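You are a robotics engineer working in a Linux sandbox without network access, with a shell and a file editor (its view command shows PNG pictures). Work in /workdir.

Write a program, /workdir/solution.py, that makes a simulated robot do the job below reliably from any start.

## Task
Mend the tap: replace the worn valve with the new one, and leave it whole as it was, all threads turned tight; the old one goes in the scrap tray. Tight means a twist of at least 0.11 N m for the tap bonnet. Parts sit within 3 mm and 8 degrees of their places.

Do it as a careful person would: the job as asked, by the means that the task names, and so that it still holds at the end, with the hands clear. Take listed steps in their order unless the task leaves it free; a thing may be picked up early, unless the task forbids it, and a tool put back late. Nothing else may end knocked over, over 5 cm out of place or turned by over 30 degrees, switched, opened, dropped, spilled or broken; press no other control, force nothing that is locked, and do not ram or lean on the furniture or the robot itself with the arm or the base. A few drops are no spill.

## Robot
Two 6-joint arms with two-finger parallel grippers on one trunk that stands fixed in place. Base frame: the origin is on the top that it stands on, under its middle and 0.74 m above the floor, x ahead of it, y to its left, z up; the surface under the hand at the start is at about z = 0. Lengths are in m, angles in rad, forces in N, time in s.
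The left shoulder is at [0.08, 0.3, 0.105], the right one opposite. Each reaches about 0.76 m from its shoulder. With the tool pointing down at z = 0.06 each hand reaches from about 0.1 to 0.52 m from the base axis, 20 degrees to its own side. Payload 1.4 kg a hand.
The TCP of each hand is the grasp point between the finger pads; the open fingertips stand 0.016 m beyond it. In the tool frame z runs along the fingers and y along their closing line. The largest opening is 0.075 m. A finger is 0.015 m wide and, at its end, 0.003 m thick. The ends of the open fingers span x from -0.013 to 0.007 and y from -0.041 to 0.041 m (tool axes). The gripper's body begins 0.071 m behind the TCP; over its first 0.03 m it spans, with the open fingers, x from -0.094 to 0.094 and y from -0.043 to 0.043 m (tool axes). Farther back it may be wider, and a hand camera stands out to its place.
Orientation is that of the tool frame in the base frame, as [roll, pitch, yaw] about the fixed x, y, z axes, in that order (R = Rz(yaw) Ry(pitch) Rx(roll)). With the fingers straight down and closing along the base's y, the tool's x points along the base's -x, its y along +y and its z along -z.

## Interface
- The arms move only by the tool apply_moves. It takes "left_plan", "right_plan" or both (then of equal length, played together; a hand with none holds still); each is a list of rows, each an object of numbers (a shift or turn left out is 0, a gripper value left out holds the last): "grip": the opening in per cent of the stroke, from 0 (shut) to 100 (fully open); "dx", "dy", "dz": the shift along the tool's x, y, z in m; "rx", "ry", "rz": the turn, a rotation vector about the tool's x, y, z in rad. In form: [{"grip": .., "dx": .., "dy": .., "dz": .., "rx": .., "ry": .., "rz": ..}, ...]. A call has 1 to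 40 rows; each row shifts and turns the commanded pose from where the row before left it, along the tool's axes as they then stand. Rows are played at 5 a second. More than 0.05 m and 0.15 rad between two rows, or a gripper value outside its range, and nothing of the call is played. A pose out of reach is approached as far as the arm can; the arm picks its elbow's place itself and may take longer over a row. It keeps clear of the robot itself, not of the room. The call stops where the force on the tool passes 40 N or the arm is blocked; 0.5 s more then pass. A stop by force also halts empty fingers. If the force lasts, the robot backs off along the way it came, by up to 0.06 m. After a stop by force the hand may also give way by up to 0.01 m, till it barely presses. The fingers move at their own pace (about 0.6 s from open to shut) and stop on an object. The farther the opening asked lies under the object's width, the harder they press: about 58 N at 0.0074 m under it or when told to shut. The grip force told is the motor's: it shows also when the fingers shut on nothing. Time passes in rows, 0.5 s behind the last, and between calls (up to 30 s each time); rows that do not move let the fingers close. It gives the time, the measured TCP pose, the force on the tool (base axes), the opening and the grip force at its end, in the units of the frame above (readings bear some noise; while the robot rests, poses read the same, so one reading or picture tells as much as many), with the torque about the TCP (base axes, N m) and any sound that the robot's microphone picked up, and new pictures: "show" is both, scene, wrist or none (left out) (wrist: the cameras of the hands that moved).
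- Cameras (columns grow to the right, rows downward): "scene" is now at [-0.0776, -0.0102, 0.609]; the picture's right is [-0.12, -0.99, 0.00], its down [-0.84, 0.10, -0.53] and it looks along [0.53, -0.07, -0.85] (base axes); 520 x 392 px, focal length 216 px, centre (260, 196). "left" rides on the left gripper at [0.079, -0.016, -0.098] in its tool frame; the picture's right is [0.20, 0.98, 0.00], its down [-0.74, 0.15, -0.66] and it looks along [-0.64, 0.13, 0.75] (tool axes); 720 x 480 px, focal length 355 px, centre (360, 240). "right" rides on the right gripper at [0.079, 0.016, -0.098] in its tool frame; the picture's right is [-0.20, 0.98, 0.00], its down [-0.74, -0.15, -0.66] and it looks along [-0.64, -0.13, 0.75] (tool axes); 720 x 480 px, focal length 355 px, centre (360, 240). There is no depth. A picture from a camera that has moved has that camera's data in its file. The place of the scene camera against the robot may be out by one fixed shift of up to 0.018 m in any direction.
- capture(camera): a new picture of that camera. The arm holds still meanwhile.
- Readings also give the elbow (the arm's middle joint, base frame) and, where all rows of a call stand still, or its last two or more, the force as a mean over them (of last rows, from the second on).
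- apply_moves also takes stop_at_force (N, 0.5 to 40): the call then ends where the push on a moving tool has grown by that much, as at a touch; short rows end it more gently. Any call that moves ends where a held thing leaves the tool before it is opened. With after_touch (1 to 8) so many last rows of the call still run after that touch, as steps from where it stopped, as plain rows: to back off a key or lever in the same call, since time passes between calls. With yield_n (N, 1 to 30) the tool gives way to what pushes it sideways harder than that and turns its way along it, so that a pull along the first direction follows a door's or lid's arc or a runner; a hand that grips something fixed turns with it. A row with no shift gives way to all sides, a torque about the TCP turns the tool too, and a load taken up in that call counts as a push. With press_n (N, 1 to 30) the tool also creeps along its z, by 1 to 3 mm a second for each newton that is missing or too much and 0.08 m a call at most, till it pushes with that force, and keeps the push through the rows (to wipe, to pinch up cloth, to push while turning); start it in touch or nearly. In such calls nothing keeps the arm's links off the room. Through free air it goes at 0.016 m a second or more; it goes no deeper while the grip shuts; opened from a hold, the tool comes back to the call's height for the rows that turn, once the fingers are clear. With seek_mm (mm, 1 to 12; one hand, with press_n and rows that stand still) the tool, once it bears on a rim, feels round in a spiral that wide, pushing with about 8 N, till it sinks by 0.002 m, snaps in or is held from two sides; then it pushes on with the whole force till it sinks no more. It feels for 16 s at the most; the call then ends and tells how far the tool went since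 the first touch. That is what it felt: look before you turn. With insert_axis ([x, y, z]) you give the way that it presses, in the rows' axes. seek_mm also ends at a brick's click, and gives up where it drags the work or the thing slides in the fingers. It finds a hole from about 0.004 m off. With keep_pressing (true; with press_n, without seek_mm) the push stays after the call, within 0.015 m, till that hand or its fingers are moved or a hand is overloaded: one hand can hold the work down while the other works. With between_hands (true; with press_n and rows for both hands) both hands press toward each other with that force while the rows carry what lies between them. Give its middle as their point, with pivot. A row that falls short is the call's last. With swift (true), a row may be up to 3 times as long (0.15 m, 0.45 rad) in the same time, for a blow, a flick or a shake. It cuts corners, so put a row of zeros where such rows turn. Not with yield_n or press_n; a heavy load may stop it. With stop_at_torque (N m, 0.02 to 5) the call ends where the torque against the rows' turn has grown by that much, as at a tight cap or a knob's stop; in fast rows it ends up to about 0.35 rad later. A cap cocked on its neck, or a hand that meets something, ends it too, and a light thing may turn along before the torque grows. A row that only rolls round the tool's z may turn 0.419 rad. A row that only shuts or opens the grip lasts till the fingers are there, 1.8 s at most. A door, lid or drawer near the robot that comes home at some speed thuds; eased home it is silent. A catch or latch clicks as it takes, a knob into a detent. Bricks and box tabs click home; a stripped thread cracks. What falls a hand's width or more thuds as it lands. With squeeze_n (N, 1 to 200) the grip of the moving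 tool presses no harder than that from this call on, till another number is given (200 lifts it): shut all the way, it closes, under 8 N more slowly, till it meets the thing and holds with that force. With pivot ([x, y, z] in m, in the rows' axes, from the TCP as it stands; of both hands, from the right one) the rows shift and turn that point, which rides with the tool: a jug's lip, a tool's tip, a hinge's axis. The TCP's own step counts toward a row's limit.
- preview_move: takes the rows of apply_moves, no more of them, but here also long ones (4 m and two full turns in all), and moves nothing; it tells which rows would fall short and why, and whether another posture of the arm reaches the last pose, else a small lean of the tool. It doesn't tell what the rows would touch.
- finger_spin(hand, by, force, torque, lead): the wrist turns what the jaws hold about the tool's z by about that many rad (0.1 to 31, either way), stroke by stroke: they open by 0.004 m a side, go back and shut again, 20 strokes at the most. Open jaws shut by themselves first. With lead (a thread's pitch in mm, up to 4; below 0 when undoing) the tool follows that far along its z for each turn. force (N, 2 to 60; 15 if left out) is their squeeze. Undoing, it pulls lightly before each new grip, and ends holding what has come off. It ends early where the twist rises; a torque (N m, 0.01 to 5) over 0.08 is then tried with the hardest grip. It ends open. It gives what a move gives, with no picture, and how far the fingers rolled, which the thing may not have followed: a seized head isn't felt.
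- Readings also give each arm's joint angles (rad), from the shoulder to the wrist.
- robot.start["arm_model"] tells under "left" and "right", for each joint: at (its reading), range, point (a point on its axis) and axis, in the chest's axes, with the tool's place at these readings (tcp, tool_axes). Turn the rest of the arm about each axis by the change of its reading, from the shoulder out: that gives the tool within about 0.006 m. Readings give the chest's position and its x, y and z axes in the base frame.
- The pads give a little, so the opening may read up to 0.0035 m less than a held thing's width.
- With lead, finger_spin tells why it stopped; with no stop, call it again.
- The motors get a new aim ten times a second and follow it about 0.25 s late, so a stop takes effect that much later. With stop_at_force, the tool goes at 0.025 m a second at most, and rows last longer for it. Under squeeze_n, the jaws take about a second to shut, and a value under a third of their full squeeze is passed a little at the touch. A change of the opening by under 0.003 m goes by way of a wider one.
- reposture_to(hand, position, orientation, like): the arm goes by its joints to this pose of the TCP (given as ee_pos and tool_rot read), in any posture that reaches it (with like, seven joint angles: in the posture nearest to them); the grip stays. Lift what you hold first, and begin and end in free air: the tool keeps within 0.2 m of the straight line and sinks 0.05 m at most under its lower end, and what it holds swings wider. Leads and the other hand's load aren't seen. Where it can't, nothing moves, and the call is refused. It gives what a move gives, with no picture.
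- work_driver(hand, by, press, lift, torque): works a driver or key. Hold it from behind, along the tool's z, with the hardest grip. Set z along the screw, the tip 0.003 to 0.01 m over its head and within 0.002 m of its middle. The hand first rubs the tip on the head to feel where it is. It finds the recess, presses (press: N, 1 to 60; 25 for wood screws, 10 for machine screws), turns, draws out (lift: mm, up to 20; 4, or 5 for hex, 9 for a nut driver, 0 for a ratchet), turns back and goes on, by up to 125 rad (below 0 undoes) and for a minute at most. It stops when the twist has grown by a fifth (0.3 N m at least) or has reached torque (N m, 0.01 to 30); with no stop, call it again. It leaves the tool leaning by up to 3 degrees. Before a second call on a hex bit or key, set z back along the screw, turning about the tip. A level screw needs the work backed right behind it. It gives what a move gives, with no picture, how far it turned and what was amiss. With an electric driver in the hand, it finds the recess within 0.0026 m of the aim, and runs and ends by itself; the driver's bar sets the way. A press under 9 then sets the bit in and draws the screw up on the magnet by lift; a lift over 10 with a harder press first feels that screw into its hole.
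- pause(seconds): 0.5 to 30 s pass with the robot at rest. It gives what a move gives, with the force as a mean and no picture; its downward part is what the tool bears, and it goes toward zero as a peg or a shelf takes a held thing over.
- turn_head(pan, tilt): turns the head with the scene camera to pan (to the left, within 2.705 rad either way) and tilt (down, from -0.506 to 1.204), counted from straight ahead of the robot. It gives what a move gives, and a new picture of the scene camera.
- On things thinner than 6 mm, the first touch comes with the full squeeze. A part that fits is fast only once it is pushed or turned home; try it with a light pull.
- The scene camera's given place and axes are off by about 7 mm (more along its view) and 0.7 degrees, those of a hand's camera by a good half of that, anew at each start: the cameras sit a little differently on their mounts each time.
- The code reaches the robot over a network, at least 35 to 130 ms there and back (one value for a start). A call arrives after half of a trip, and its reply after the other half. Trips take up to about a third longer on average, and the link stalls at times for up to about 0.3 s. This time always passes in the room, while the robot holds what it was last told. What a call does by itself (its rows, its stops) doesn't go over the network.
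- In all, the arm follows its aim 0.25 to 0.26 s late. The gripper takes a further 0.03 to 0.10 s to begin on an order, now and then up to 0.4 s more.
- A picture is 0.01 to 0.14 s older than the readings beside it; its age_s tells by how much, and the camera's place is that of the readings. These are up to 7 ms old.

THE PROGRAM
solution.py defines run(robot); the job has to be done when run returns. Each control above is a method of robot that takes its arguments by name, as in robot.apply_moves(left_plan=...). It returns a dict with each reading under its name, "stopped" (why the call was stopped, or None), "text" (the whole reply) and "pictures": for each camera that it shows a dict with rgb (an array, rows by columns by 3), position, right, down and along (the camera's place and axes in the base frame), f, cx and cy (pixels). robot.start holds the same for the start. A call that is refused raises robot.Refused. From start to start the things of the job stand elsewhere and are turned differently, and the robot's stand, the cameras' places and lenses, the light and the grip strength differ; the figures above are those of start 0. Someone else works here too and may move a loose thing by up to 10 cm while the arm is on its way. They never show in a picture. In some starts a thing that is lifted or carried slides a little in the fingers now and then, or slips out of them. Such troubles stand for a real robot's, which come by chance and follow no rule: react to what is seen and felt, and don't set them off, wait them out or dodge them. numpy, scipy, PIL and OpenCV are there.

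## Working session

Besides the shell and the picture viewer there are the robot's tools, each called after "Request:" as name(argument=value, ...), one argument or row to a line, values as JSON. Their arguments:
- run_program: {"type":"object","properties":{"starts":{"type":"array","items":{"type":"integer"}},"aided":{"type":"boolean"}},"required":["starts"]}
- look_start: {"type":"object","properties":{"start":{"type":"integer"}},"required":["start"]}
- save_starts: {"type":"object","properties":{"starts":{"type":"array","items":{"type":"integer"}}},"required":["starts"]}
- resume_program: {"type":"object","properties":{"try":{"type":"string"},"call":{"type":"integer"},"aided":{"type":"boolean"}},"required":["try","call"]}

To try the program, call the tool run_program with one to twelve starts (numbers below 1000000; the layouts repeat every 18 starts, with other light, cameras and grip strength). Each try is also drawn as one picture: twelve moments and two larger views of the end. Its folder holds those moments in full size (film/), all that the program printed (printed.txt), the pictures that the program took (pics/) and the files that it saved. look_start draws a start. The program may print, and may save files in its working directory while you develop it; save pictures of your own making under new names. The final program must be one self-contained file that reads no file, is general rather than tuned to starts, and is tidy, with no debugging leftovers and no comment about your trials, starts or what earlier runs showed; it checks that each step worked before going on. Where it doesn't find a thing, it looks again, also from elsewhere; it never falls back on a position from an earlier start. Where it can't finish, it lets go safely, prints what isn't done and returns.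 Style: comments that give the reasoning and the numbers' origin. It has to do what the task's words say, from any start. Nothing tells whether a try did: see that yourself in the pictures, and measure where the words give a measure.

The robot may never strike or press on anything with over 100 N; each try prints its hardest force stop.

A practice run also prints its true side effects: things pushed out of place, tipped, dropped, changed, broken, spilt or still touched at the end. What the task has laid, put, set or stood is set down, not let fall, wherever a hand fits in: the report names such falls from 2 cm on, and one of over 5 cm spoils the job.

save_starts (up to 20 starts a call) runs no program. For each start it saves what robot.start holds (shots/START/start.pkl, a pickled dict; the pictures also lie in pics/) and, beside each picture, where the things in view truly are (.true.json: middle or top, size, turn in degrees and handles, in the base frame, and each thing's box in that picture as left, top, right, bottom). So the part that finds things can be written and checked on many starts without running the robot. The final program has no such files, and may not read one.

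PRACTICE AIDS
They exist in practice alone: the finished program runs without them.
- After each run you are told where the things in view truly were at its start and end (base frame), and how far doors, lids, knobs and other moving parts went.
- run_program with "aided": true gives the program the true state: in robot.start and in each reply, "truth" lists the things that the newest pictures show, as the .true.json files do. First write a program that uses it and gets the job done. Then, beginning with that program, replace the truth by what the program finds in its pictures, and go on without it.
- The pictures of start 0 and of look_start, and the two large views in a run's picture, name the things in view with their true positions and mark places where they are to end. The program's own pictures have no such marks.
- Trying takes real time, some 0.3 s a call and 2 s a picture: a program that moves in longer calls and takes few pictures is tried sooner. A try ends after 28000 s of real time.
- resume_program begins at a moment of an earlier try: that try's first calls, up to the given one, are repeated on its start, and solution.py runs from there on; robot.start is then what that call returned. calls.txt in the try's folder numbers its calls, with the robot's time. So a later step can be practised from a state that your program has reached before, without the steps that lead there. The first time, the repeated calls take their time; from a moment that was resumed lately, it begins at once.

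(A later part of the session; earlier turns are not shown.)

Request:
run_program(
  starts=[2,13,5,16],
  aided=true,
)

```text
start 2: the program ran to its end; ended at 1377 s after 896 calls; force stops 0; side effects: none; picture: runs/032_start2/film.png
truly, at the start (base frame, m): new valve middle [0.163, -0.059, 0.024], turned -69.0 degrees; tap bonnet middle [0.146, -0.16, 0.104], turned -90.0 degrees; tap lever middle [0.133, -0.16, 0.12], turned -90.0 degrees; tap scrap top [0.235, -0.293, 0.004], turned -76.0 degrees; cover plate middle [0.386, 0.36, 0.015], turned -90.0 degrees; pulley frame middle [0.276, 0.36, 0.038], turned -90.0 degrees; pulley leaflet middle [0.565, 0.36, 0.133], turned -90.0 degrees; cable guard middle [0.336, 0.16, 0.02], turned -90.0 degrees; scrap tray middle [0.235, -0.293, 0.013], turned -76.0 degrees; tap leaflet middle [0.497, -0.109, 0.133], turned -80.0 degrees; pulley wheel middle [0.246, 0.16, 0.01], turned -90.0 degrees; rubber bumper middle [0.161, 0.325, 0.009], turned -90.0 degrees; star knob middle [0.161, 0.255, 0.009], turned -90.0 degrees; short spacer middle [0.156, 0.185, 0.005], turned -90.0 degrees; yellow mailer left lid wing middle [0.264, -0.533, 0.002], turned to 0.0 degrees (shut 90.0, open 0.0); brass bush middle [0.156, 0.12, 0.014], turned -90.0 degrees
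truly, at the end (base frame, m): tap bonnet middle [0.146, -0.16, 0.104], turned 169.0 degrees; tap lever middle [0.383, -0.332, 0.009], turned 89.0 degrees; worn valve middle [0.236, -0.297, 0.028], turned -140.0 degrees; tap scrap top [0.235, -0.293, 0.004], turned -76.0 degrees; cover plate middle [0.386, 0.36, 0.015], turned -90.0 degrees; pulley frame middle [0.276, 0.36, 0.038], turned -90.0 degrees; pulley leaflet middle [0.565, 0.36, 0.133], turned -90.0 degrees; cable guard middle [0.336, 0.16, 0.02], turned -90.0 degrees; pulley wheel middle [0.246, 0.16, 0.01], turned -90.0 degrees; scrap tray middle [0.235, -0.293, 0.013], turned -76.0 degrees; tap leaflet middle [0.512, -0.105, 0.133], turned -81.0 degrees; rubber bumper middle [0.161, 0.325, 0.009], turned -90.0 degrees; star knob middle [0.161, 0.255, 0.009], turned -90.0 degrees; short spacer middle [0.156, 0.185, 0.005], turned -90.0 degrees; brass bush middle [0.156, 0.12, 0.014], turned -90.0 degrees; yellow mailer left lid wing middle [0.264, -0.533, 0.002], turned to 0.0 degrees (shut 90.0, open 0.0)
truly, parts that move: yellow mailer left lid wing turns from 90 (shut) to 0 (open) degrees: 0 at the start, 0 to 0 on the way, 0 at the end; yellow mailer left inner wall turns from 90 (shut) to 0 (open) degrees: 0 at the start, 0 to 0 on the way, 0 at the end; yellow mailer left wall top turns from 90 (shut) to 0 (open) degrees: 0 at the start, 0 to 0 on the way, 0 at the end; yellow mailer left back ear turns from 90 (shut) to 0 (open) degrees: 0 at the start, 0 to 0 on the way, 0 at the end; yellow mailer left outer wall turns from 90 (shut) to 0 (open) degrees: -0 at the start, -0 to -0 on the way, -0 at the end
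Trying again, since the lever has left the fingers.
Trying again, since the bonnet has left the fingers.
Trying again, since the bonnet is held awkwardly.
Trying again, since the lever was not where it had been.
Trying again, since the lever is held awkwardly.
Trying again, since the lever is held awkwardly.
Trying again, since the lever is held awkwardly.
Trying again, since the lever is held awkwardly.
Trying again, since the lever is held awkwardly.
Trying again, since the lever is held awkwardly.
Trying again, since the lever is held awkwardly.
Trying again, since the lever is held awkwardly.
Trying again, since the lever is held awkwardly.
Trying again, since the lever is held awkwardly.
Stopped, since the lever is held awkwardly. Not done: install the lever

start 13: the program ran to its end; ended at 1034 s after 711 calls; force stops 0; side effects: none; picture: runs/032_start13/film.png
truly, at the start (base frame, m): new valve middle [0.223, -0.051, 0.024], turned -83.0 degrees; tap bonnet middle [0.246, -0.16, 0.104], turned -90.0 degrees; tap lever middle [0.233, -0.16, 0.12], turned -90.0 degrees; tap scrap top [0.336, -0.28, 0.004], turned -81.0 degrees; pulley frame middle [0.376, 0.36, 0.038], turned -90.0 degrees; scrap tray middle [0.336, -0.28, 0.013], turned -81.0 degrees; cover plate middle [0.486, 0.36, 0.015], turned -90.0 degrees; cable guard middle [0.436, 0.16, 0.02], turned -90.0 degrees; rubber bumper middle [0.261, 0.325, 0.009], turned -90.0 degrees; star knob middle [0.261, 0.255, 0.009], turned -90.0 degrees; pulley wheel middle [0.346, 0.16, 0.01], turned -90.0 degrees; long spacer middle [0.261, 0.395, 0.02], turned -90.0 degrees; short spacer middle [0.256, 0.185, 0.005], turned -90.0 degrees; tap leaflet middle [0.583, -0.143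, 0.133], turned -92.0 degrees; brass bush middle [0.256, 0.12, 0.014], turned -90.0 degrees; yellow mailer left lid wing middle [0.364, -0.533, 0.002], turned to 0.0 degrees (shut 90.0, open 0.0)
truly, at the end (base frame, m): tap bonnet middle [0.246, -0.16, 0.104], turned 57.0 degrees; tap lever middle [0.231, -0.24, 0.009], turned -43.0 degrees; worn valve middle [0.339, -0.282, 0.028], turned -124.0 degrees; tap scrap top [0.336, -0.28, 0.004], turned -81.0 degrees; pulley frame middle [0.376, 0.36, 0.038], turned -90.0 degrees; cover plate middle [0.486, 0.36, 0.015], turned -90.0 degrees; cable guard middle [0.436, 0.16, 0.02], turned -90.0 degrees; rubber bumper middle [0.261, 0.325, 0.009], turned -90.0 degrees; star knob middle [0.261, 0.255, 0.009], turned -90.0 degrees; pulley wheel middle [0.346, 0.16, 0.01], turned -90.0 degrees; long spacer middle [0.261, 0.395, 0.02], turned -90.0 degrees; short spacer middle [0.256, 0.185, 0.005], turned -90.0 degrees; brass bush middle [0.256, 0.12, 0.014], turned -90.0 degrees; scrap tray middle [0.336, -0.28, 0.013], turned -81.0 degrees; yellow mailer left inner wall middle [0.191, -0.453, 0.002], turned to 0.0 degrees (shut 90.0, open 0.0); pulley leaflet middle [0.665, 0.36, 0.133], turned -90.0 degrees
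truly, parts that move: yellow mailer left lid wing turns from 90 (shut) to 0 (open) degrees: 0 at the start, 0 to 0 on the way, 0 at the end; yellow mailer left inner wall turns from 90 (shut) to 0 (open) degrees: 0 at the start, 0 to 0 on the way, 0 at the end; yellow mailer left wall top turns from 90 (shut) to 0 (open) degrees: 0 at the start, 0 to 0 on the way, 0 at the end; yellow mailer left outer wall turns from 90 (shut) to 0 (open) degrees: -0 at the start, -0 to -0 on the way, -0 at the end
Trying again, since the lever has left the fingers.
Trying again, since a move ended early: stopped in row 11 (right hand): the held thing left the tool; the commanded pose is now the measured one.
Trying again, since the spring was not where it had been.
Trying again, since the spring is held awkwardly.
Trying again, since the spring is held awkwardly.
Trying again, since the spring was not where it had been.
Trying again, since the spring is held awkwardly.
Trying again, since a move ended early: stopped in row 10 (right hand): the held thing left the tool; the commanded pose is now the measured one.
Trying again, since the spring is held awkwardly.
Trying again, since the lever is out of reach.
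Trying again, since the lever is out of reach.
Trying again, since the lever is out of reach.
Trying again, since the lever is out of reach.
Trying again, since the lever is out of reach.
Trying again, since the lever is out of reach.
Trying again, since the lever is out of reach.
Trying again, since the lever is out of reach.
Trying again, since the lever is out of reach.
Trying again, since the lever is out of reach.
Trying again, since the lever is out of reach.
Stopped, since the lever is out of reach. Not done: install the lever

start 5: the program ran to its end; ended at 558 s after 359 calls; force stops 0; side effects: none; picture: runs/032_start5/film.png
truly, at the start (base frame, m): new valve middle [0.203, -0.254, 0.024], turned -31.0 degrees; tap bonnet middle [0.246, -0.16, 0.104], turned -90.0 degrees; tap lever middle [0.233, -0.16, 0.12], turned -90.0 degrees; tap scrap top [0.181, -0.073, 0.004], turned -125.0 degrees; pulley frame middle [0.376, 0.36, 0.038], turned -90.0 degrees; tap leaflet middle [0.498, -0.117, 0.133], turned -96.0 degrees; cover plate middle [0.486, 0.36, 0.015], turned -90.0 degrees; cable guard middle [0.436, 0.16, 0.02], turned -90.0 degrees; rubber bumper middle [0.261, 0.325, 0.009], turned -90.0 degrees; star knob middle [0.261, 0.255, 0.009], turned -90.0 degrees; pulley wheel middle [0.346, 0.16, 0.01], turned -90.0 degrees; long spacer middle [0.261, 0.395, 0.02], turned -90.0 degrees; short spacer middle [0.256, 0.185, 0.005], turned -90.0 degrees; brass bush middle [0.256, 0.12, 0.014], turned -90.0 degrees; pulley leaflet middle [0.665, 0.36, 0.133], turned -90.0 degrees; scrap tray middle [0.181, -0.073, 0.013], turned -125.0 degrees
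truly, at the end (base frame, m): tap bonnet middle [0.246, -0.16, 0.104], turned 58.0 degrees; tap lever middle [0.233, -0.16, 0.12], turned -90.0 degrees; worn valve middle [0.18, -0.073, 0.028], turned 23.0 degrees; tap scrap top [0.181, -0.073, 0.004], turned -125.0 degrees; pulley frame middle [0.376, 0.36, 0.038], turned -90.0 degrees; cover plate middle [0.486, 0.36, 0.015], turned -90.0 degrees; cable guard middle [0.436, 0.16, 0.02], turned -90.0 degrees; rubber bumper middle [0.261, 0.325, 0.009], turned -90.0 degrees; star knob middle [0.261, 0.255, 0.009], turned -90.0 degrees; pulley wheel middle [0.346, 0.16, 0.01], turned -90.0 degrees; long spacer middle [0.261, 0.395, 0.02], turned -90.0 degrees; short spacer middle [0.256, 0.185, 0.005], turned -90.0 degrees; scrap tray middle [0.181, -0.073, 0.013], turned -125.0 degrees; brass bush middle [0.256, 0.12, 0.014], turned -90.0 degrees; pulley leaflet middle [0.665, 0.36, 0.133], turned -90.0 degrees; tap leaflet middle [0.498, -0.117, 0.133], turned -96.0 degrees
truly, parts that move: yellow mailer left inner wall turns from 90 (shut) to 0 (open) degrees: 0 at the start, 0 to 0 on the way, 0 at the end; yellow mailer left wall top turns from 90 (shut) to 0 (open) degrees: 0 at the start, 0 to 0 on the way, 0 at the end
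Trying again, since the worn valve has left the fingers.
The tap is mended.

start 16: the program ran to its end; ended at 571 s after 353 calls; force stops 0; side effects: none; picture: runs/032_start16/film.png
truly, at the start (base frame, m): new valve middle [0.283, -0.06, 0.024], turned 29.0 degrees; tap bonnet middle [0.246, -0.16, 0.104], turned -90.0 degrees; tap lever middle [0.233, -0.16, 0.12], turned -90.0 degrees; tap scrap top [0.163, 0.045, 0.004], turned -77.0 degrees; pulley frame middle [0.376, 0.36, 0.038], turned -90.0 degrees; cover plate middle [0.486, 0.36, 0.015], turned -90.0 degrees; cable guard middle [0.436, 0.16, 0.02], turned -90.0 degrees; rubber bumper middle [0.261, 0.325, 0.009], turned -90.0 degrees; star knob middle [0.261, 0.255, 0.009], turned -90.0 degrees; pulley wheel middle [0.346, 0.16, 0.01], turned -90.0 degrees; long spacer middle [0.261, 0.395, 0.02], turned -90.0 degrees; short spacer middle [0.256, 0.185, 0.005], turned -90.0 degrees; yellow mailer left inner wall middle [0.191, -0.453, 0.002], turned to 0.0 degrees (shut 90.0, open 0.0); brass bush middle [0.256, 0.12, 0.014], turned -90.0 degrees; yellow mailer left wall top middle [0.191, -0.483, 0.002], turned to 0.0 degrees (shut 90.0, open 0.0); yellow mailer left back ear middle [0.276, -0.519, 0.002], turned to 0.0 degrees (shut 90.0, open 0.0)
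truly, at the end (base frame, m): tap bonnet middle [0.246, -0.16, 0.104], turned 48.0 degrees; tap lever middle [0.233, -0.16, 0.12], turned -90.0 degrees; worn valve middle [0.17, 0.046, 0.015], turned -4.0 degrees; tap scrap top [0.163, 0.045, 0.004], turned -77.0 degrees; pulley frame middle [0.376, 0.36, 0.038], turned -90.0 degrees; cover plate middle [0.486, 0.36, 0.015], turned -90.0 degrees; cable guard middle [0.436, 0.16, 0.02], turned -90.0 degrees; rubber bumper middle [0.261, 0.325, 0.009], turned -90.0 degrees; star knob middle [0.261, 0.255, 0.009], turned -90.0 degrees; pulley wheel middle [0.346, 0.16, 0.01], turned -90.0 degrees; long spacer middle [0.261, 0.395, 0.02], turned -90.0 degrees; short spacer middle [0.256, 0.185, 0.005], turned -90.0 degrees; brass bush middle [0.256, 0.12, 0.014], turned -90.0 degrees; pulley leaflet middle [0.665, 0.36, 0.133], turned -90.0 degrees; tap leaflet middle [0.501, -0.117, 0.133], turned -107.0 degrees; pulley wheel middle [0.346, 0.56, 0.01], turned -90.0 degrees
truly, parts that move: yellow mailer left inner wall turns from 90 (shut) to 0 (open) degrees: 0 at the start, 0 to 0 on the way, 0 at the end; yellow mailer left wall top turns from 90 (shut) to 0 (open) degrees: 0 at the start, 0 to 0 on the way, 0 at the end; yellow mailer left back ear turns from 90 (shut) to 0 (open) degrees: 0 at the start, 0 to 0 on the way, 0 at the end; yellow mailer left outer wall turns from 90 (shut) to 0 (open) degrees: -0 at the start, -0 to -0 on the way, -0 at the end
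Trying again, since the worn valve has left the fingers.
The tap is mended.
```

```bash
cd /workdir; ls; ls dev src old; wc -l src/*; cat dev/top.sh; cat dev/x_top.py; cat dev/mk.sh
```

```text
dev
old
pics
runs
shots
solution.py
src
start0
dev:
V.pkl
am0.py
ba.py
bundle.py
c2
c3
cand2.py
cands.py
e1.py
e2.py
e3.py
e4.py
e5.py
e6.py
e7.py
e8.py
ed.py
ev4.py
feas.py
fing.py
fing2.py
finger.pkl
geo.py
held.py
kfit.py
kfit2.py
kfit3.py
kfit4.py
kin.py
lg.py
lib0.py
lib1.py
mk.sh
mont.py
moves.py
off1.py
off2.py
p31.py
p32.py
p33.py
p34.py
p35.py
p36.py
score2.py
searches.pkl
searches.py
show.sh
show3.py
slides.py
sum.sh
t1.py
t2.py
t3.py
t4.py
t5.py
t6.py
t7.py
t8.py
tail.py
top.sh
twist.py
vz.py
x1.py
x_drop1.py
x_drop2.py
x_lean.py
x_reach.py
x_top.py

old:
final_candidate.py
src_015
src_020
src_024
src_025
src_027

src:
00_head.py
10_arm.py
20_shape.py
25_models.py
30_view.py
40_eyes.py
50_bench.py
60_hand.py
70_job.py
  133 src/00_head.py
  207 src/10_arm.py
   86 src/20_shape.py
  129 src/25_models.py
  259 src/30_view.py
  371 src/40_eyes.py
   55 src/50_bench.py
  147 src/60_hand.py
  503 src/70_job.py
 1890 total
#!/bin/bash
cd /workdir
for d in "$@"; do echo "== $d"; grep -E "DROPPED|NO TOPPLE|TROUBLE|PUT.* [12] \[|PUT.*askew (0\.[4-9]|[123])|LEANING|find |Traceback|cpu" runs/$d/log.txt | grep -v "find scrap" | sed 's/array//g; s/  */ /g' | cut -c1-130; done

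# topple parts behind the program's back
_TOP={}
def _topple(j,p,spot):
    arm,hand,rng=j.arm,j.hand,_TOP['rng']; base=arm.tool()
    for _ in range(400):
        a=rng.uniform(0,6.3); size=rng.uniform(1.1,1.5) if p.bladed else rng.uniform(.7,1.1)
        T=tool_at([*spot[:2],0],arm.bearing(spot)+rng.uniform(-1.6,1.6))@pose(R=rot(size*np.array([np.cos(a),np.sin(a),0])))
        low=min(carried(T,hand_points(p.opening))[:,2].min(),carried(T@p.in_hand,p.corners)[:,2].min())
        T=raised(T,max(0.015-low,0.05))
        if T[2,3]<0.11 and abs(wrap(yaw_of(T)-arm.bearing(spot)))<1.9 and arm.room(arm.solve(T))>0.08 and np.linalg.norm(gap(arm.fk(arm.solve(T)+arm.state[ZEROS])[0],T)[3:])<.01 and hand.clearance(T,p.opening,hand.obstacles())>0.02 and hand.reaches(T,0.005): break
    else: say('NO TOPPLE'); return
    hand.travel(T,height=0.2); arm.move(T,pace=0.012); arm.grip(p.width+12*MM); arm.grip(p.width+12*MM); say('DROPPED',p.name,T[:3,3]*1000,'%.2f'%size)
    arm.move(raised(T,0.05)); arm.grip(0); hand.travel(tool_at(spot,arm.bearing(spot)),height=0.18); hand.look()
def _plan(j):
    if not _TOP:
        rng=_TOP['rng']=np.random.default_rng(int(abs(j.arm.q[0])*1e7))
        for n in _WHICH(rng): _TOP[n]=True
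_WHICH=lambda rng: ['lever',['spring','spring','bonnet','new valve','worn valve'][rng.integers(5)]]
_sd=Job.set_down
def _set_down(j,p,T):
    _plan(j)
    if p is not j.worn and _TOP.pop(p.name,0): _topple(j,p,T[:3,3])
    _sd(j,p,T)
Job.set_down=_set_down
def _mid(name):
    f=getattr(Job,name)
    def g(j,p,*a):
        if p in (j.worn,j.valve) and _TOP.pop(p.name,0):
            for s in j.free_spots(p,0.03):
                if all(np.linalg.norm(s-t.place[:3,3])>0.06 for t in j.eyes.on_bench()): _topple(j,p,s); break
        return f(j,p,*a)
    setattr(Job,name,g)
_mid('scrap'); _mid('lead_in')
_wrap(Job,'put',after=lambda s,r,p,ps,spot,least: r is not None and say('   PUT',p.name,falls(ps[0][1]),spot*1000,'askew %.2f lean %.2f roll %.2f'%(askew(p.in_hand),askew(r),wrap(yaw_of(r)-s.arm.bearing(spot)))))
_wrap(Hand,'close_on',after=lambda s,r,p,*a: askew(p.in_hand)>ASKEW and say('   LEANING',p.name,'square' if p.square else 'ANY',s.arm.width,'askew %.2f lean %.2f roll %.2f'%(askew(p.in_hand),askew(s.arm.tool()),wrap(yaw_of(s.arm.tool())-s.arm.bearing(s.arm.tool()[:3,3])))))
#!/bin/bash
cd /workdir; cat src/*.py dev/tail.py "$@" > solution.py; python3 -c "import solution" && echo ok
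```

```bash
cd /workdir; cat src/00_head.py src/10_arm.py src/20_shape.py src/25_models.py
```

```text
"""Mend the dispenser tap: swap its worn valve for the new one.

The right arm pulls the lever off, undoes the bonnet, lifts out the spring and
stands all three on the bench. The worn valve goes in the scrap tray. Then the
new valve, the spring, the bonnet and the lever go on, in that order.

The parts fit to about 1 mm, but the arm's readings are out by up to 15 mm and
6 degrees. So edge models of the tap, the parts and the fingers are fitted to
the hand's pictures, and a Kalman filter learns the arm's errors from them.
Every step is checked; after a trouble the part is found and the step redone.

Lengths are in m and angles in rad, unless told otherwise. Poses are 4 x 4
matrices. A part's frame is at the middle of its foot, with z along its axis.
"""
from contextlib import suppress
from functools import cached_property

import cv2
import numpy as np
from scipy.ndimage import gaussian_filter1d
from scipy.spatial import ConvexHull

MM = 1e-3
UP = np.array([0.0, 0.0, 1.0])


class Trouble(Exception):
    """A step did not work; the text says which."""


# ---------------------------------------------------------------- poses

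def rot(v):
    """The rotation matrix of a rotation vector."""
    return cv2.Rodrigues(np.asarray(v, float))[0]


def rotvec(R):
    """The rotation vector of a matrix that turns by less than half a turn."""
    w = np.array([R[2, 1] - R[1, 2], R[0, 2] - R[2, 0], R[1, 0] - R[0, 1]]) / 2
    size = np.linalg.norm(w)
    return w * np.arctan2(size, (np.trace(R) - 1) / 2) / max(size, 1e-12)


def pose(p=(0, 0, 0), R=np.eye(3)):
    T = np.eye(4)
    T[:3, :3], T[:3, 3] = R, p
    return T


def upright(p, yaw=0.0):
    return pose(p, rot(UP * yaw))


def inv(T):
    return pose(-T[:3, 3] @ T[:3, :3], T[:3, :3].T)


def carried(T, points):
    """Points of T's frame, in the outer frame."""
    return np.asarray(points) @ T[:3, :3].T + T[:3, 3]


def nudged(T, d):
    """T shifted by d[:3] and turned about its own origin by d[3:]."""
    return pose(T[:3, 3] + d[:3], rot(d[3:]) @ T[:3, :3])


def gap(A, B):
    """The nudge that takes A to B."""
    return np.r_[B[:3, 3] - A[:3, 3], rotvec(B[:3, :3] @ A[:3, :3].T)]


def alike(A, B, distance, angle):
    """Are two poses within a distance and an angle of each other?"""
    cosine = (np.trace(A[:3, :3].T @ B[:3, :3]) - 1) / 2
    return np.linalg.norm((A - B)[:3, 3]) < distance and cosine > np.cos(angle)


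def raised(T, height):
    return pose(T[:3, 3] + UP * height, T[:3, :3])


def wrap(angle):
    return (angle + np.pi) % (2 * np.pi) - np.pi


def tool_at(p, yaw, pitch=0.0):
    """Fingers down, the camera behind them as seen along yaw; pitch swings them forward."""
    return pose(p, rot(UP * yaw) @ rot([0, -pitch, 0]) @ np.diag([-1.0, 1.0, -1.0]))


def heading(T):
    """Which way a thing's x points."""
    return np.arctan2(T[1, 0], T[0, 0])


def falls(T):
    """By how many quarter turns a thing has fallen over: 1 on its side, 2 on its back."""
    return round(np.arccos(np.clip(T[2, 2], -1, 1)) / (np.pi / 2))


def askew(in_hand):
    """The angle between a part's axis and the fingers."""
    return np.arccos(np.clip(-in_hand[2, 2], -1, 1))


def yaw_of(tool):
    """The yaw that tool_at would take; told by the closing line, so pitch does not matter."""
    return np.arctan2(-tool[0, 1], tool[1, 1])


def damped(J, miss, damping):
    """The least-squares step that makes up a miss."""
    return np.linalg.solve(J.T @ J + damping * np.eye(J.shape[1]), J.T @ miss)


def grid(*axes):
    """Every combination of values, one to a row."""
    return np.stack(np.meshgrid(*axes, indexing="ij"), -1).reshape(-1, len(axes))


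def spread(sideways, height, tilt, yaw=0.001):
    """The covariance of a pose from its errors in mm and rad."""
    return np.diag(np.r_[np.array([sideways, sideways, height]) * MM, tilt, tilt, yaw] ** 2)


def frame_of(picture):
    """A camera's pose as told; the told axes are rounded, so they are squared up."""
    u, _, v = np.linalg.svd(np.array([picture[k] for k in ("right", "down", "along")]).T)
    return pose(picture["position"], u @ v)


# ---------------------------------------------------------------- the arm

JOINTS = [0, 1, 3, 4, 5, 6]  # the third of the seven readings is a dummy
# Friction keeps each joint about this far behind its aim (rad). The first
# figure includes that joint's gear play, which its motor does not read.
LAG = np.array([8.0, 8.0, 8.0, 6.0, 5.0, 3.0]) * 1e-3
PLAY = 2.5e-3
STROKE = 75 * MM
# What the pictures have to teach, as slices of one vector: the joints' zero
# errors, the arm's shift on the bench, the camera's seat, the tap's place.
ZEROS, SHIFT, SEAT, TAP = slice(0, 6), slice(6, 9), slice(9, 15), slice(15, 17)


class Arm:
    """The right arm. Poses going in and out are true ones, over a bench at z = 0."""

    def __init__(self, robot):
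        self.robot = robot
        start = robot.start
        model, chest = start["arm_model"]["right"], np.array(start["chest position"])
        self.home = np.array(model["at"])[JOINTS]
        self.limits = np.array(model["range"])[JOINTS]
        self.points = np.array(model["point"])[JOINTS] + chest
        self.axes = np.array(model["axis"])[JOINTS]
        self.axes /= np.linalg.norm(self.axes, axis=1)[:, None]
        u, _, v = np.linalg.svd(np.array(model["tool_axes"]).T)
        self.tcp = pose(np.array(model["tcp"]) + chest, u @ v)
        self.q = np.array(start["right_joint angles"])[JOINTS]
        self.heard = ""
        self.read(start)
        self.aim = self.q.copy()
        self.mount = inv(self.fk(self.q)[0]) @ frame_of(start["pictures"]["right"])
        self.forget()

    def forget(self):
        """Go back to what is known before any picture."""
        # The brief gives 2 to 6 degrees but only some millimetres at the
        # fingertips, so the shift is expected to cancel most of the zero errors.
        errors = np.r_[[0.04] * 6, [0.007] * 3, [0.004] * 3, [0.007] * 3, [0.02] * 2]
        mix = np.eye(17)
        mix[SHIFT, ZEROS] = -self.fk(self.ik(tool_at([0.25, -0.2, 0.1], 0.5), self.home))[1][:3]
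        self.state, self.cov = np.zeros(17), mix @ np.diag(errors ** 2) @ mix.T

    def fk(self, q):
        """The tool's pose and Jacobian in the maker's model."""
        R, t = np.eye(3), np.zeros(3)
        points, axes = np.empty((6, 3)), np.empty((6, 3))
        for i in range(6):
            points[i], axes[i] = R @ self.points[i] + t, R @ self.axes[i]
            R = R @ rot(self.axes[i] * (q[i] - self.home[i]))
            t = points[i] - R @ self.points[i]
        T = pose(t, R) @ self.tcp
        return T, np.vstack([np.cross(axes, T[:3, 3] - points).T, axes.T])

    def ik(self, T, q, stop=np.inf):
        """Newton's steps from q. Where the wrist would bend beyond stop, the tool leans instead."""
        for _ in range(40):
            now, J = self.fk(q)
            miss = gap(now, T)
            step = damped(J, miss, 1e-6)
            if q[3] + step[3] > stop:
                miss -= J[:, 3] * (stop - q[3])
                J[:3, 3] = 0
                step = damped(J, miss, 1e-6)
                step[3] = stop - q[3]
            size = np.abs(step).max()
            q = q + step * 0.4 / max(size, 0.4)
            if size < 1e-5:
                break
        return q

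    def read(self, reply):
        """Joints are worked out from the pose reading, which has more digits than theirs."""
        roll, pitch, yaw = reply["right_tool_rot"]
        R = rot([0, 0, yaw]) @ rot([0, pitch, 0]) @ rot([roll, 0, 0])
        q = self.ik(pose(reply["right_ee_pos"], R), np.array(reply["right_joint angles"])[JOINTS])
        q[0] = np.clip(self.q[0], q[0] - PLAY, q[0] + PLAY)
        self.reply, self.q, self.width = reply, q, reply["right_width"]
        self.heard += str(reply.get("heard", ""))

    def tool(self, state=None):
        state = self.state if state is None else state
        return pose(state[SHIFT]) @ self.fk(self.q + state[ZEROS])[0]

    def seat(self, state=None):
        """The camera's pose in the tool's frame."""
        return nudged(self.mount, (self.state if state is None else state)[SEAT])

    def bearing(self, p):
        """The direction of a point from the arm's foot."""
        return np.arctan2(p[1] - self.points[0, 1], p[0] - self.points[0, 0])

    def solve(self, T, q=None, lean=False):
        """The joints for a true pose. High up, the wrist cannot point straight down: lean allows for that."""
        if q is None:
            bearing = self.bearing(T[:3, 3])
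            q = np.array([bearing, 0.2, 1.8, 1.1, 1.57, wrap(bearing - yaw_of(T))])
        zeros = self.state[ZEROS]
        stop = self.limits[3, 1] + zeros[3] - 0.025 if lean else np.inf
        return self.ik(pose(-self.state[SHIFT]) @ T, q + zeros, stop) - zeros

    def room(self, q):
        """How far the nearest joint is from its stop."""
        return min((q - self.limits[:, 0]).min(), (self.limits[:, 1] - q).min())

    def rows(self, aims):
        """Rows from the present aim through these joint aims."""
        rows, before = [], self.fk(self.aim)[0]
        for q in aims:
            after = self.fk(q)[0]
            step = inv(before) @ after
            rows.append(dict(zip(("dx", "dy", "dz", "rx", "ry", "rz"),
                                 np.r_[step[:3, 3], rotvec(step[:3, :3])].tolist())))
            before = after
        return rows

    def split(self, before, after):
        """Joint aims up to after, close enough for a row each (0.05 m, 0.15 rad)."""
        d = gap(self.fk(before)[0], self.fk(after)[0])
        if np.linalg.norm(d[:3]) < 0.048 and np.linalg.norm(d[3:]) < 0.147:
            return [after]
        return self.split(before, (before + after) / 2) + self.split((before + after) / 2, after)

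    def play(self, aims, opening=None, **options):
        """Run through joint aims, 40 rows to a call."""
        path = [q for before, after in zip([self.aim] + aims, aims) for q in self.split(before, after)]
        for first in range(0, len(path), 40):
            aims = path[first:first + 40]
            rows = self.rows(aims)
            if opening is not None:
                rows[0]["grip"] = min(100.0, 100 * opening / STROKE)
            try:
                self.read(self.robot.apply_moves(right_plan=rows, **options))
            except self.robot.Refused as refusal:
                raise Trouble(f"a move was refused: {refusal}") from refusal
            self.aim = aims[-1]
            if self.reply["stopped"] or "out of reach" in self.reply["text"]:
                self.aim = self.q.copy()
                raise Trouble(f"a move ended early: {self.reply['stopped'] or 'out of reach'}")

    def follow(self, poses, opening=None, free=True, **options):
        """One row per pose; each joint's aim leads by its lag on the side it moves to."""
        q, lead, aims = self.q, self.aim - self.q, []
        for T in poses:
            after = self.solve(T, q, lean=True)
            step = after - q
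            lead = np.clip(lead + np.sign(step) * np.maximum(np.abs(step) - 0.001, 0) * 4, -LAG, LAG)
            aims.append(np.clip(after + lead, self.limits[:, 0] + 0.005, self.limits[:, 1] - 0.005))
            q = after
        self.play(aims, opening, **options)
        if free:
            # The robot's own aim cannot be read and drifts from this one. In
            # free air the lead has to be the expected one, which sets it right.
            self.aim = self.aim - np.clip((self.aim - self.q - lead) / 2, -0.004, 0.004)

    def move(self, T, pace=20 * MM, **options):
        """Go straight to T, at so much a row."""
        now = self.tool()
        d = gap(now, T)
        n = int(max(np.linalg.norm(d[:3]) / pace, np.linalg.norm(d[3:]) / 0.12)) + 1
        self.follow([nudged(now, d * k / n) for k in range(1, n + 1)], **options)

    def trim(self, T, within=0.8 * MM, tip=(0, 0, 0)):
        """Bring a point of the tool to where it is in pose T, to within so much sideways.

        The joints stick and slip in jumps of 3 to 7 mrad, up to 1.5 mm each.
        So only three are used, the shoulder for the height and two of the
        wrist for the rest, and each is urged on a little until it has gone.
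        """
        used = [1, 3, 4]
        for _ in range(14):
            tool, J = self.tool(), self.fk(self.q + self.state[ZEROS])[1]
            J = (J[:3] + np.cross(J[3:].T, tool[:3, :3] @ tip).T)[:, used]
            miss = carried(T, tip) - carried(tool, tip)
            need = damped(J, miss, 4e-4)
            urged = np.abs(need) * np.linalg.norm(J, axis=0) > [1.2 * MM, within, within]
            if not urged.any():
                return
            way, size = np.sign(need), np.minimum(np.abs(need), 0.008)
            lead = (self.aim - self.q)[used]
            more = way * np.minimum(np.maximum(way * lead + np.maximum(size, 0.0025), 0.003 + size), 0.03)
            aim = self.aim.copy()
            aim[used] = self.q[used] + np.where(urged, more, lead)
            self.play([np.clip(aim, *self.limits.T)])

    def dip(self, depth):
        """Sink by the shoulder alone. At the tap's height that goes straight down, without sideways jumps."""
        turn = -depth / self.fk(self.q)[1][2, 1]
        aims = [self.aim.copy() for _ in range(3)]
        for k, aim in enumerate(aims):
            aim[1] = self.q[1] + np.sign(turn) * LAG[1] + turn * (k + 1) / 3
        self.play(aims)

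    def relax(self, opening=None, **options):
        """Aim at where the arm is, so that it stays there when the fingers move."""
        self.play([self.q.copy()] * (1 if opening is None else 3), opening, **options)

    def grip(self, opening, **options):
        self.play([self.aim, self.aim], opening, **options)

    def learn(self, G, d, prior, after):
        """Kalman update from a fit that moved G @ state by d and narrowed prior to after."""
        K = self.cov @ G.T @ np.linalg.inv(prior)
        self.state = self.state + K @ d
        self.cov = self.cov - K @ (prior - after) @ K.T


# ---------------------------------------------------------------- shapes and their edges

def circle(r, z, n):
    a = np.linspace(0, 2 * np.pi, n, endpoint=False)
    return (np.c_[r * np.cos(a), r * np.sin(a), np.full(n, z)],
            np.c_[-np.sin(a), np.cos(a), np.zeros(n)])


class Shape:
    """Sample points on a rigid thing's edges, and the convex pieces that hide them.

    Sizes go in as millimetres. They were measured once, by fitting these
    same edges to pictures from many sides.
    """

    def __init__(self):
        self.points, self.tangents = np.empty((0, 3)), np.empty((0, 3))
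        self.double = np.empty(0, bool)
        self.outlines, self.solids, self.corners = [], [], []

    def edge(self, points, tangents, double=False):
        """double: a chamfer or wire, which shows as a thin line rather than as a step."""
        self.points = np.vstack([self.points, points * MM])
        self.tangents = np.vstack([self.tangents, tangents])
        self.double = np.r_[self.double, np.full(len(points), double)]

    def line(self, a, b, n, double=False):
        a, b = np.array(a, float), np.array(b, float)
        along = (np.arange(n)[:, None] + 0.5) / n
        self.edge(a + (b - a) * along, np.tile((b - a) / np.linalg.norm(b - a), (n, 1)), double)

    def ring(self, r, z, n, frame=np.eye(4), double=False):
        points, tangents = circle(r, z, n)
        self.edge(carried(frame, points), tangents @ frame[:3, :3].T, double)

    def solid(self, corners):
        corners = np.array(corners, float) * MM
        planes = ConvexHull(corners).equations
        self.solids.append(planes[np.unique(planes.round(5), axis=0, return_index=True)[1]])
        self.corners.append(corners)

    def box(self, xs, ys, zs):
        self.solid([[x, y, z] for x in xs for y in ys for z in zs])

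    def rod(self, r, z0, z1, n=0, frame=np.eye(4), top=None):
        """A cylinder, or a cone with that top radius; n samples on each flank."""
        self.solid(carried(frame, np.vstack([circle(r, z0, 20)[0], circle(top or r, z1, 20)[0]])))
        if n:
            self.outlines.append((r, z0 + (z1 - z0) * (np.arange(n) + 0.5) / n, frame))

    def add(self, other, height):
        """Take in another shape, standing at a height (m) on this one's axis."""
        self.edge((other.points + UP * height) / MM, other.tangents, other.double)
        self.outlines += [(r, z + height / MM, frame) for r, z, frame in other.outlines]
        for corners in other.corners:
            self.solid((corners + UP * height) / MM)

    def hides(self, points, eye):
        """Which points lie behind a solid, by over 0.3 mm, as seen from the eye."""
        hidden = np.zeros(len(points), bool)
        for planes in self.solids:
            height = points @ planes[:, :3].T + planes[:, 3] + 0.3 * MM
            slope = (eye - points) @ planes[:, :3].T
            cut = -height / np.where(slope == 0, 1e-12, slope)
            hidden |= np.where(slope < 0, cut, 0).max(1) < np.where(slope >= 0, cut, 1).min(1)
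        return hidden

    def distance(self, points):
        """A lower bound on how far the nearest of the points is from the solids."""
        return min((points @ planes[:, :3].T + planes[:, 3]).max(1).min() for planes in self.solids)

    def seen(self, eye):
        """The edges in sight of an eye, all in the thing's own frame."""
        points, tangents, double = [self.points], [self.tangents], [self.double]
        for r, heights, frame in self.outlines:
            x, y, _ = carried(inv(frame), eye / MM)
            for a in np.arctan2(y, x) + np.array([-1, 1]) * np.arccos(min(r / np.hypot(x, y), 1)):
                flank = np.array([r * np.cos(a), r * np.sin(a), 0]) + np.outer(heights, UP)
                points.append(carried(frame, flank) * MM)
                tangents.append(np.tile(frame[:3, 2], (len(heights), 1)))
                double.append(np.zeros(len(heights), bool))
        points, tangents, double = np.vstack(points), np.vstack(tangents), np.concatenate(double)
        keep = ~self.hides(points, eye)
        return points[keep], tangents[keep], double[keep]


RIM = 95.5 * MM  # the top of the tap's open neck
PATCH = np.array([-12, 0, 126]) * MM  # the middle of the lever's blue top, in the tap's frame


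def finger_shape(width):
    """Both fingers at an opening, in the tool's frame. Corners: x, thickness, z."""
    corners = np.array([[3.6, 0.3, 16.9], [5.1, 2.6, 16.3], [5.3, 7.4, -11.4], [5.0, 25.7, -54.9],
                        [-8.1, -0.5, 13.8], [-49.5, 2.0, -32.8],
                        [5.3, 0.7, -11.4], [5.0, 2.5, -54.9], [-30.5, 1.0, -11.4],
                        [-24.0, 7.4, -11.4], [-6.5, 2.6, 13.8], [-49.5, 18.0, -44.0]])
    shape = Shape()
    for side in (-1, 1):
        c = (corners + [0, width / MM / 2, 0]) * [1, side, 1]
        for a, b, n in ((0, 1, 2), (1, 2, 10), (2, 3, 16), (0, 4, 4), (4, 5, 16)):
            inset = (c[b] - c[a]) * (0.3 if n == 2 else 0.1)
            shape.line(c[a] + inset, c[b] - inset, n)
        shape.solid(c[[0, 1, 2, 4, 6, 8, 9, 10]])
        shape.solid(c[[2, 3, 5, 6, 7, 8, 9, 11]])
    return shape


def stand_shape(bare):
    """The tap's body on its bracket, about the point of the bench under its axis."""
    shape = Shape()
    x0, x1, y = -12.3, 58.9, 44.7
    shape.box((x0, x1), (-y, y), (0, 3))
    plate = [(x0, -y, 3), (x0, y, 3), (x1, y, 3), (x1, -y, 3)]
    for a, b in zip(plate, plate[1:] + plate[:1]):
        shape.line(a, b, 24, double=True)
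    for x in (-3.7, 33.4):
        for y in (-36, 36):
            shape.ring(3.6, 4.8, 10, pose([x, y, 0]))
    front, back, y, top = 44.0, 47.0, 34.5, 87.8
    shape.box((front, back), (-y, y), (0, top))
    for x in (front, back):
        shape.line((x, -y, top), (x, y, top), 24, double=True)
    for side in (-y, y):
        shape.line((front, side, 6), (front, side, top), 16, double=True)
    inlet = pose([0, 0, 68.3], np.array([[0, 0, 1.0], [1, 0, 0], [0, 1, 0]]))
    shape.rod(8.9, 16, 39.3, 8, inlet)
    shape.rod(16.8, 39.3, front, frame=inlet)
    shape.rod(15.5, back, back + 8, frame=inlet)
    shape.ring(16.8, 39.3, 30, inlet)
    shape.ring(16.8, front - 0.5, 30, inlet)
    shape.rod(15.9, 65, 84, 6)
    shape.ring(15.9, 65, 40)
    shape.rod(6.7, 37, 65)
    shape.ring(6.7, 37, 16)
    if bare:
        shape.rod(13.2, 84, RIM / MM)
        shape.ring(11.2, RIM / MM, 40)
    return shape


def valve_shape():
    shape = Shape()
    shape.rod(10.5, 1.5, 15, 6)
    shape.rod(10.4, 1.5, 0, top=9.2)
    shape.rod(4.45, 15, 45, 10)
    for r, z, n in ((10.5, 1.5, 32), (10.5, 15, 32), (4.45, 15, 12), (4.45, 45, 16), (3.0, 47, 10)):
        shape.ring(r, z, n)
    return shape


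def spring_shape():
    shape = Shape()
    shape.rod(6.35, 0.8, 21.0, 8)
    shape.ring(6.35, 0.5, 24)
    shape.ring(6.35, 21.3, 24)
    return shape


def bonnet_shape():
    shape = Shape()
    shape.rod(17.9, 0, 21.4, 8)
    shape.rod(17.7, 21.4, 26, top=11)
    shape.rod(10.75, 26, 40.6, 5)
    for r, z, n in ((18.0, 0, 40), (18.4, 21.3, 40), (10.75, 40.6, 30), (9.8, 41.8, 30)):
        shape.ring(r, z, n)
    return shape


def lever_shape():
    """The hub, with the blade toward -x."""
    shape = Shape()
    shape.rod(14.3, 0, 15.4, 6)
    for r, z, n in ((10.8, 0, 30), (14.3, 0, 40), (14.3, 15.4, 40)):
        shape.ring(r, z, n)
    blade = [(-13, 7.2), (-36, 10.2), (-40.5, 7)]
    shape.solid([[x, side * y, z] for x, y in blade for side in (-1, 1) for z in (11.1, 16.4)])
    for z in (11.1, 16.4):
        shape.line((-40.5, -5, z), (-40.5, 5, z), 4)
        for side in (-1, 1):
            shape.line((-15, side * 7.55, z), (-35, side * 10.1, z), 8)
    return shape


def tray_shape():
    shape = Shape()
    for side in (-1, 1):
        shape.box((side * 39.5, side * 42.5), (-55, 55), (0, 25))
        shape.box((-42.5, 42.5), (side * 52, side * 55), (0, 25))
    return shape


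def leaflet_shape():
    """An A3 sheet that leans back from its foot, made wider since its ends are not looked for."""
    shape = Shape()
    shape.solid([[x, y, z] for x, z in ((0, 0), (130, 265), (200, 0)) for y in (-400, 400)])
    return shape


def hand_points(opening):
    """Points all over the fingers, the gripper's under side, the camera and the wrist (tool's frame)."""
    half, points = opening / MM / 2, []
    for z in np.linspace(-45, 16, 8):
        back = np.interp(z, [-45, -33, 14], [-60, -50, -8])
        thick = np.interp(z, [-55, -11, 16], [26, 7.5, 2.6])
        points.append(grid(np.linspace(back, 5, 5), [-half - thick, -half, half, half + thick], [z]))
    xs = np.linspace(-94, 10, 9)
    points.append(grid(xs, np.linspace(-1, 1, 9) * (half + 26), [-45]))
    points.append(grid(xs, [-46, 46], [-62, -80, -100]))
    points.append(grid(np.linspace(26, 96, 6), np.linspace(2, 30, 3), [-87]))
    # The wrist's motors swing round the roll axis, which is 44 mm off the fingers'.
    points += [circle(r, z, 20)[0] - [44, 0, 0] for r, z in grid([45, 70], [-140, -190, -240])]
    return np.vstack(points) * MM
```

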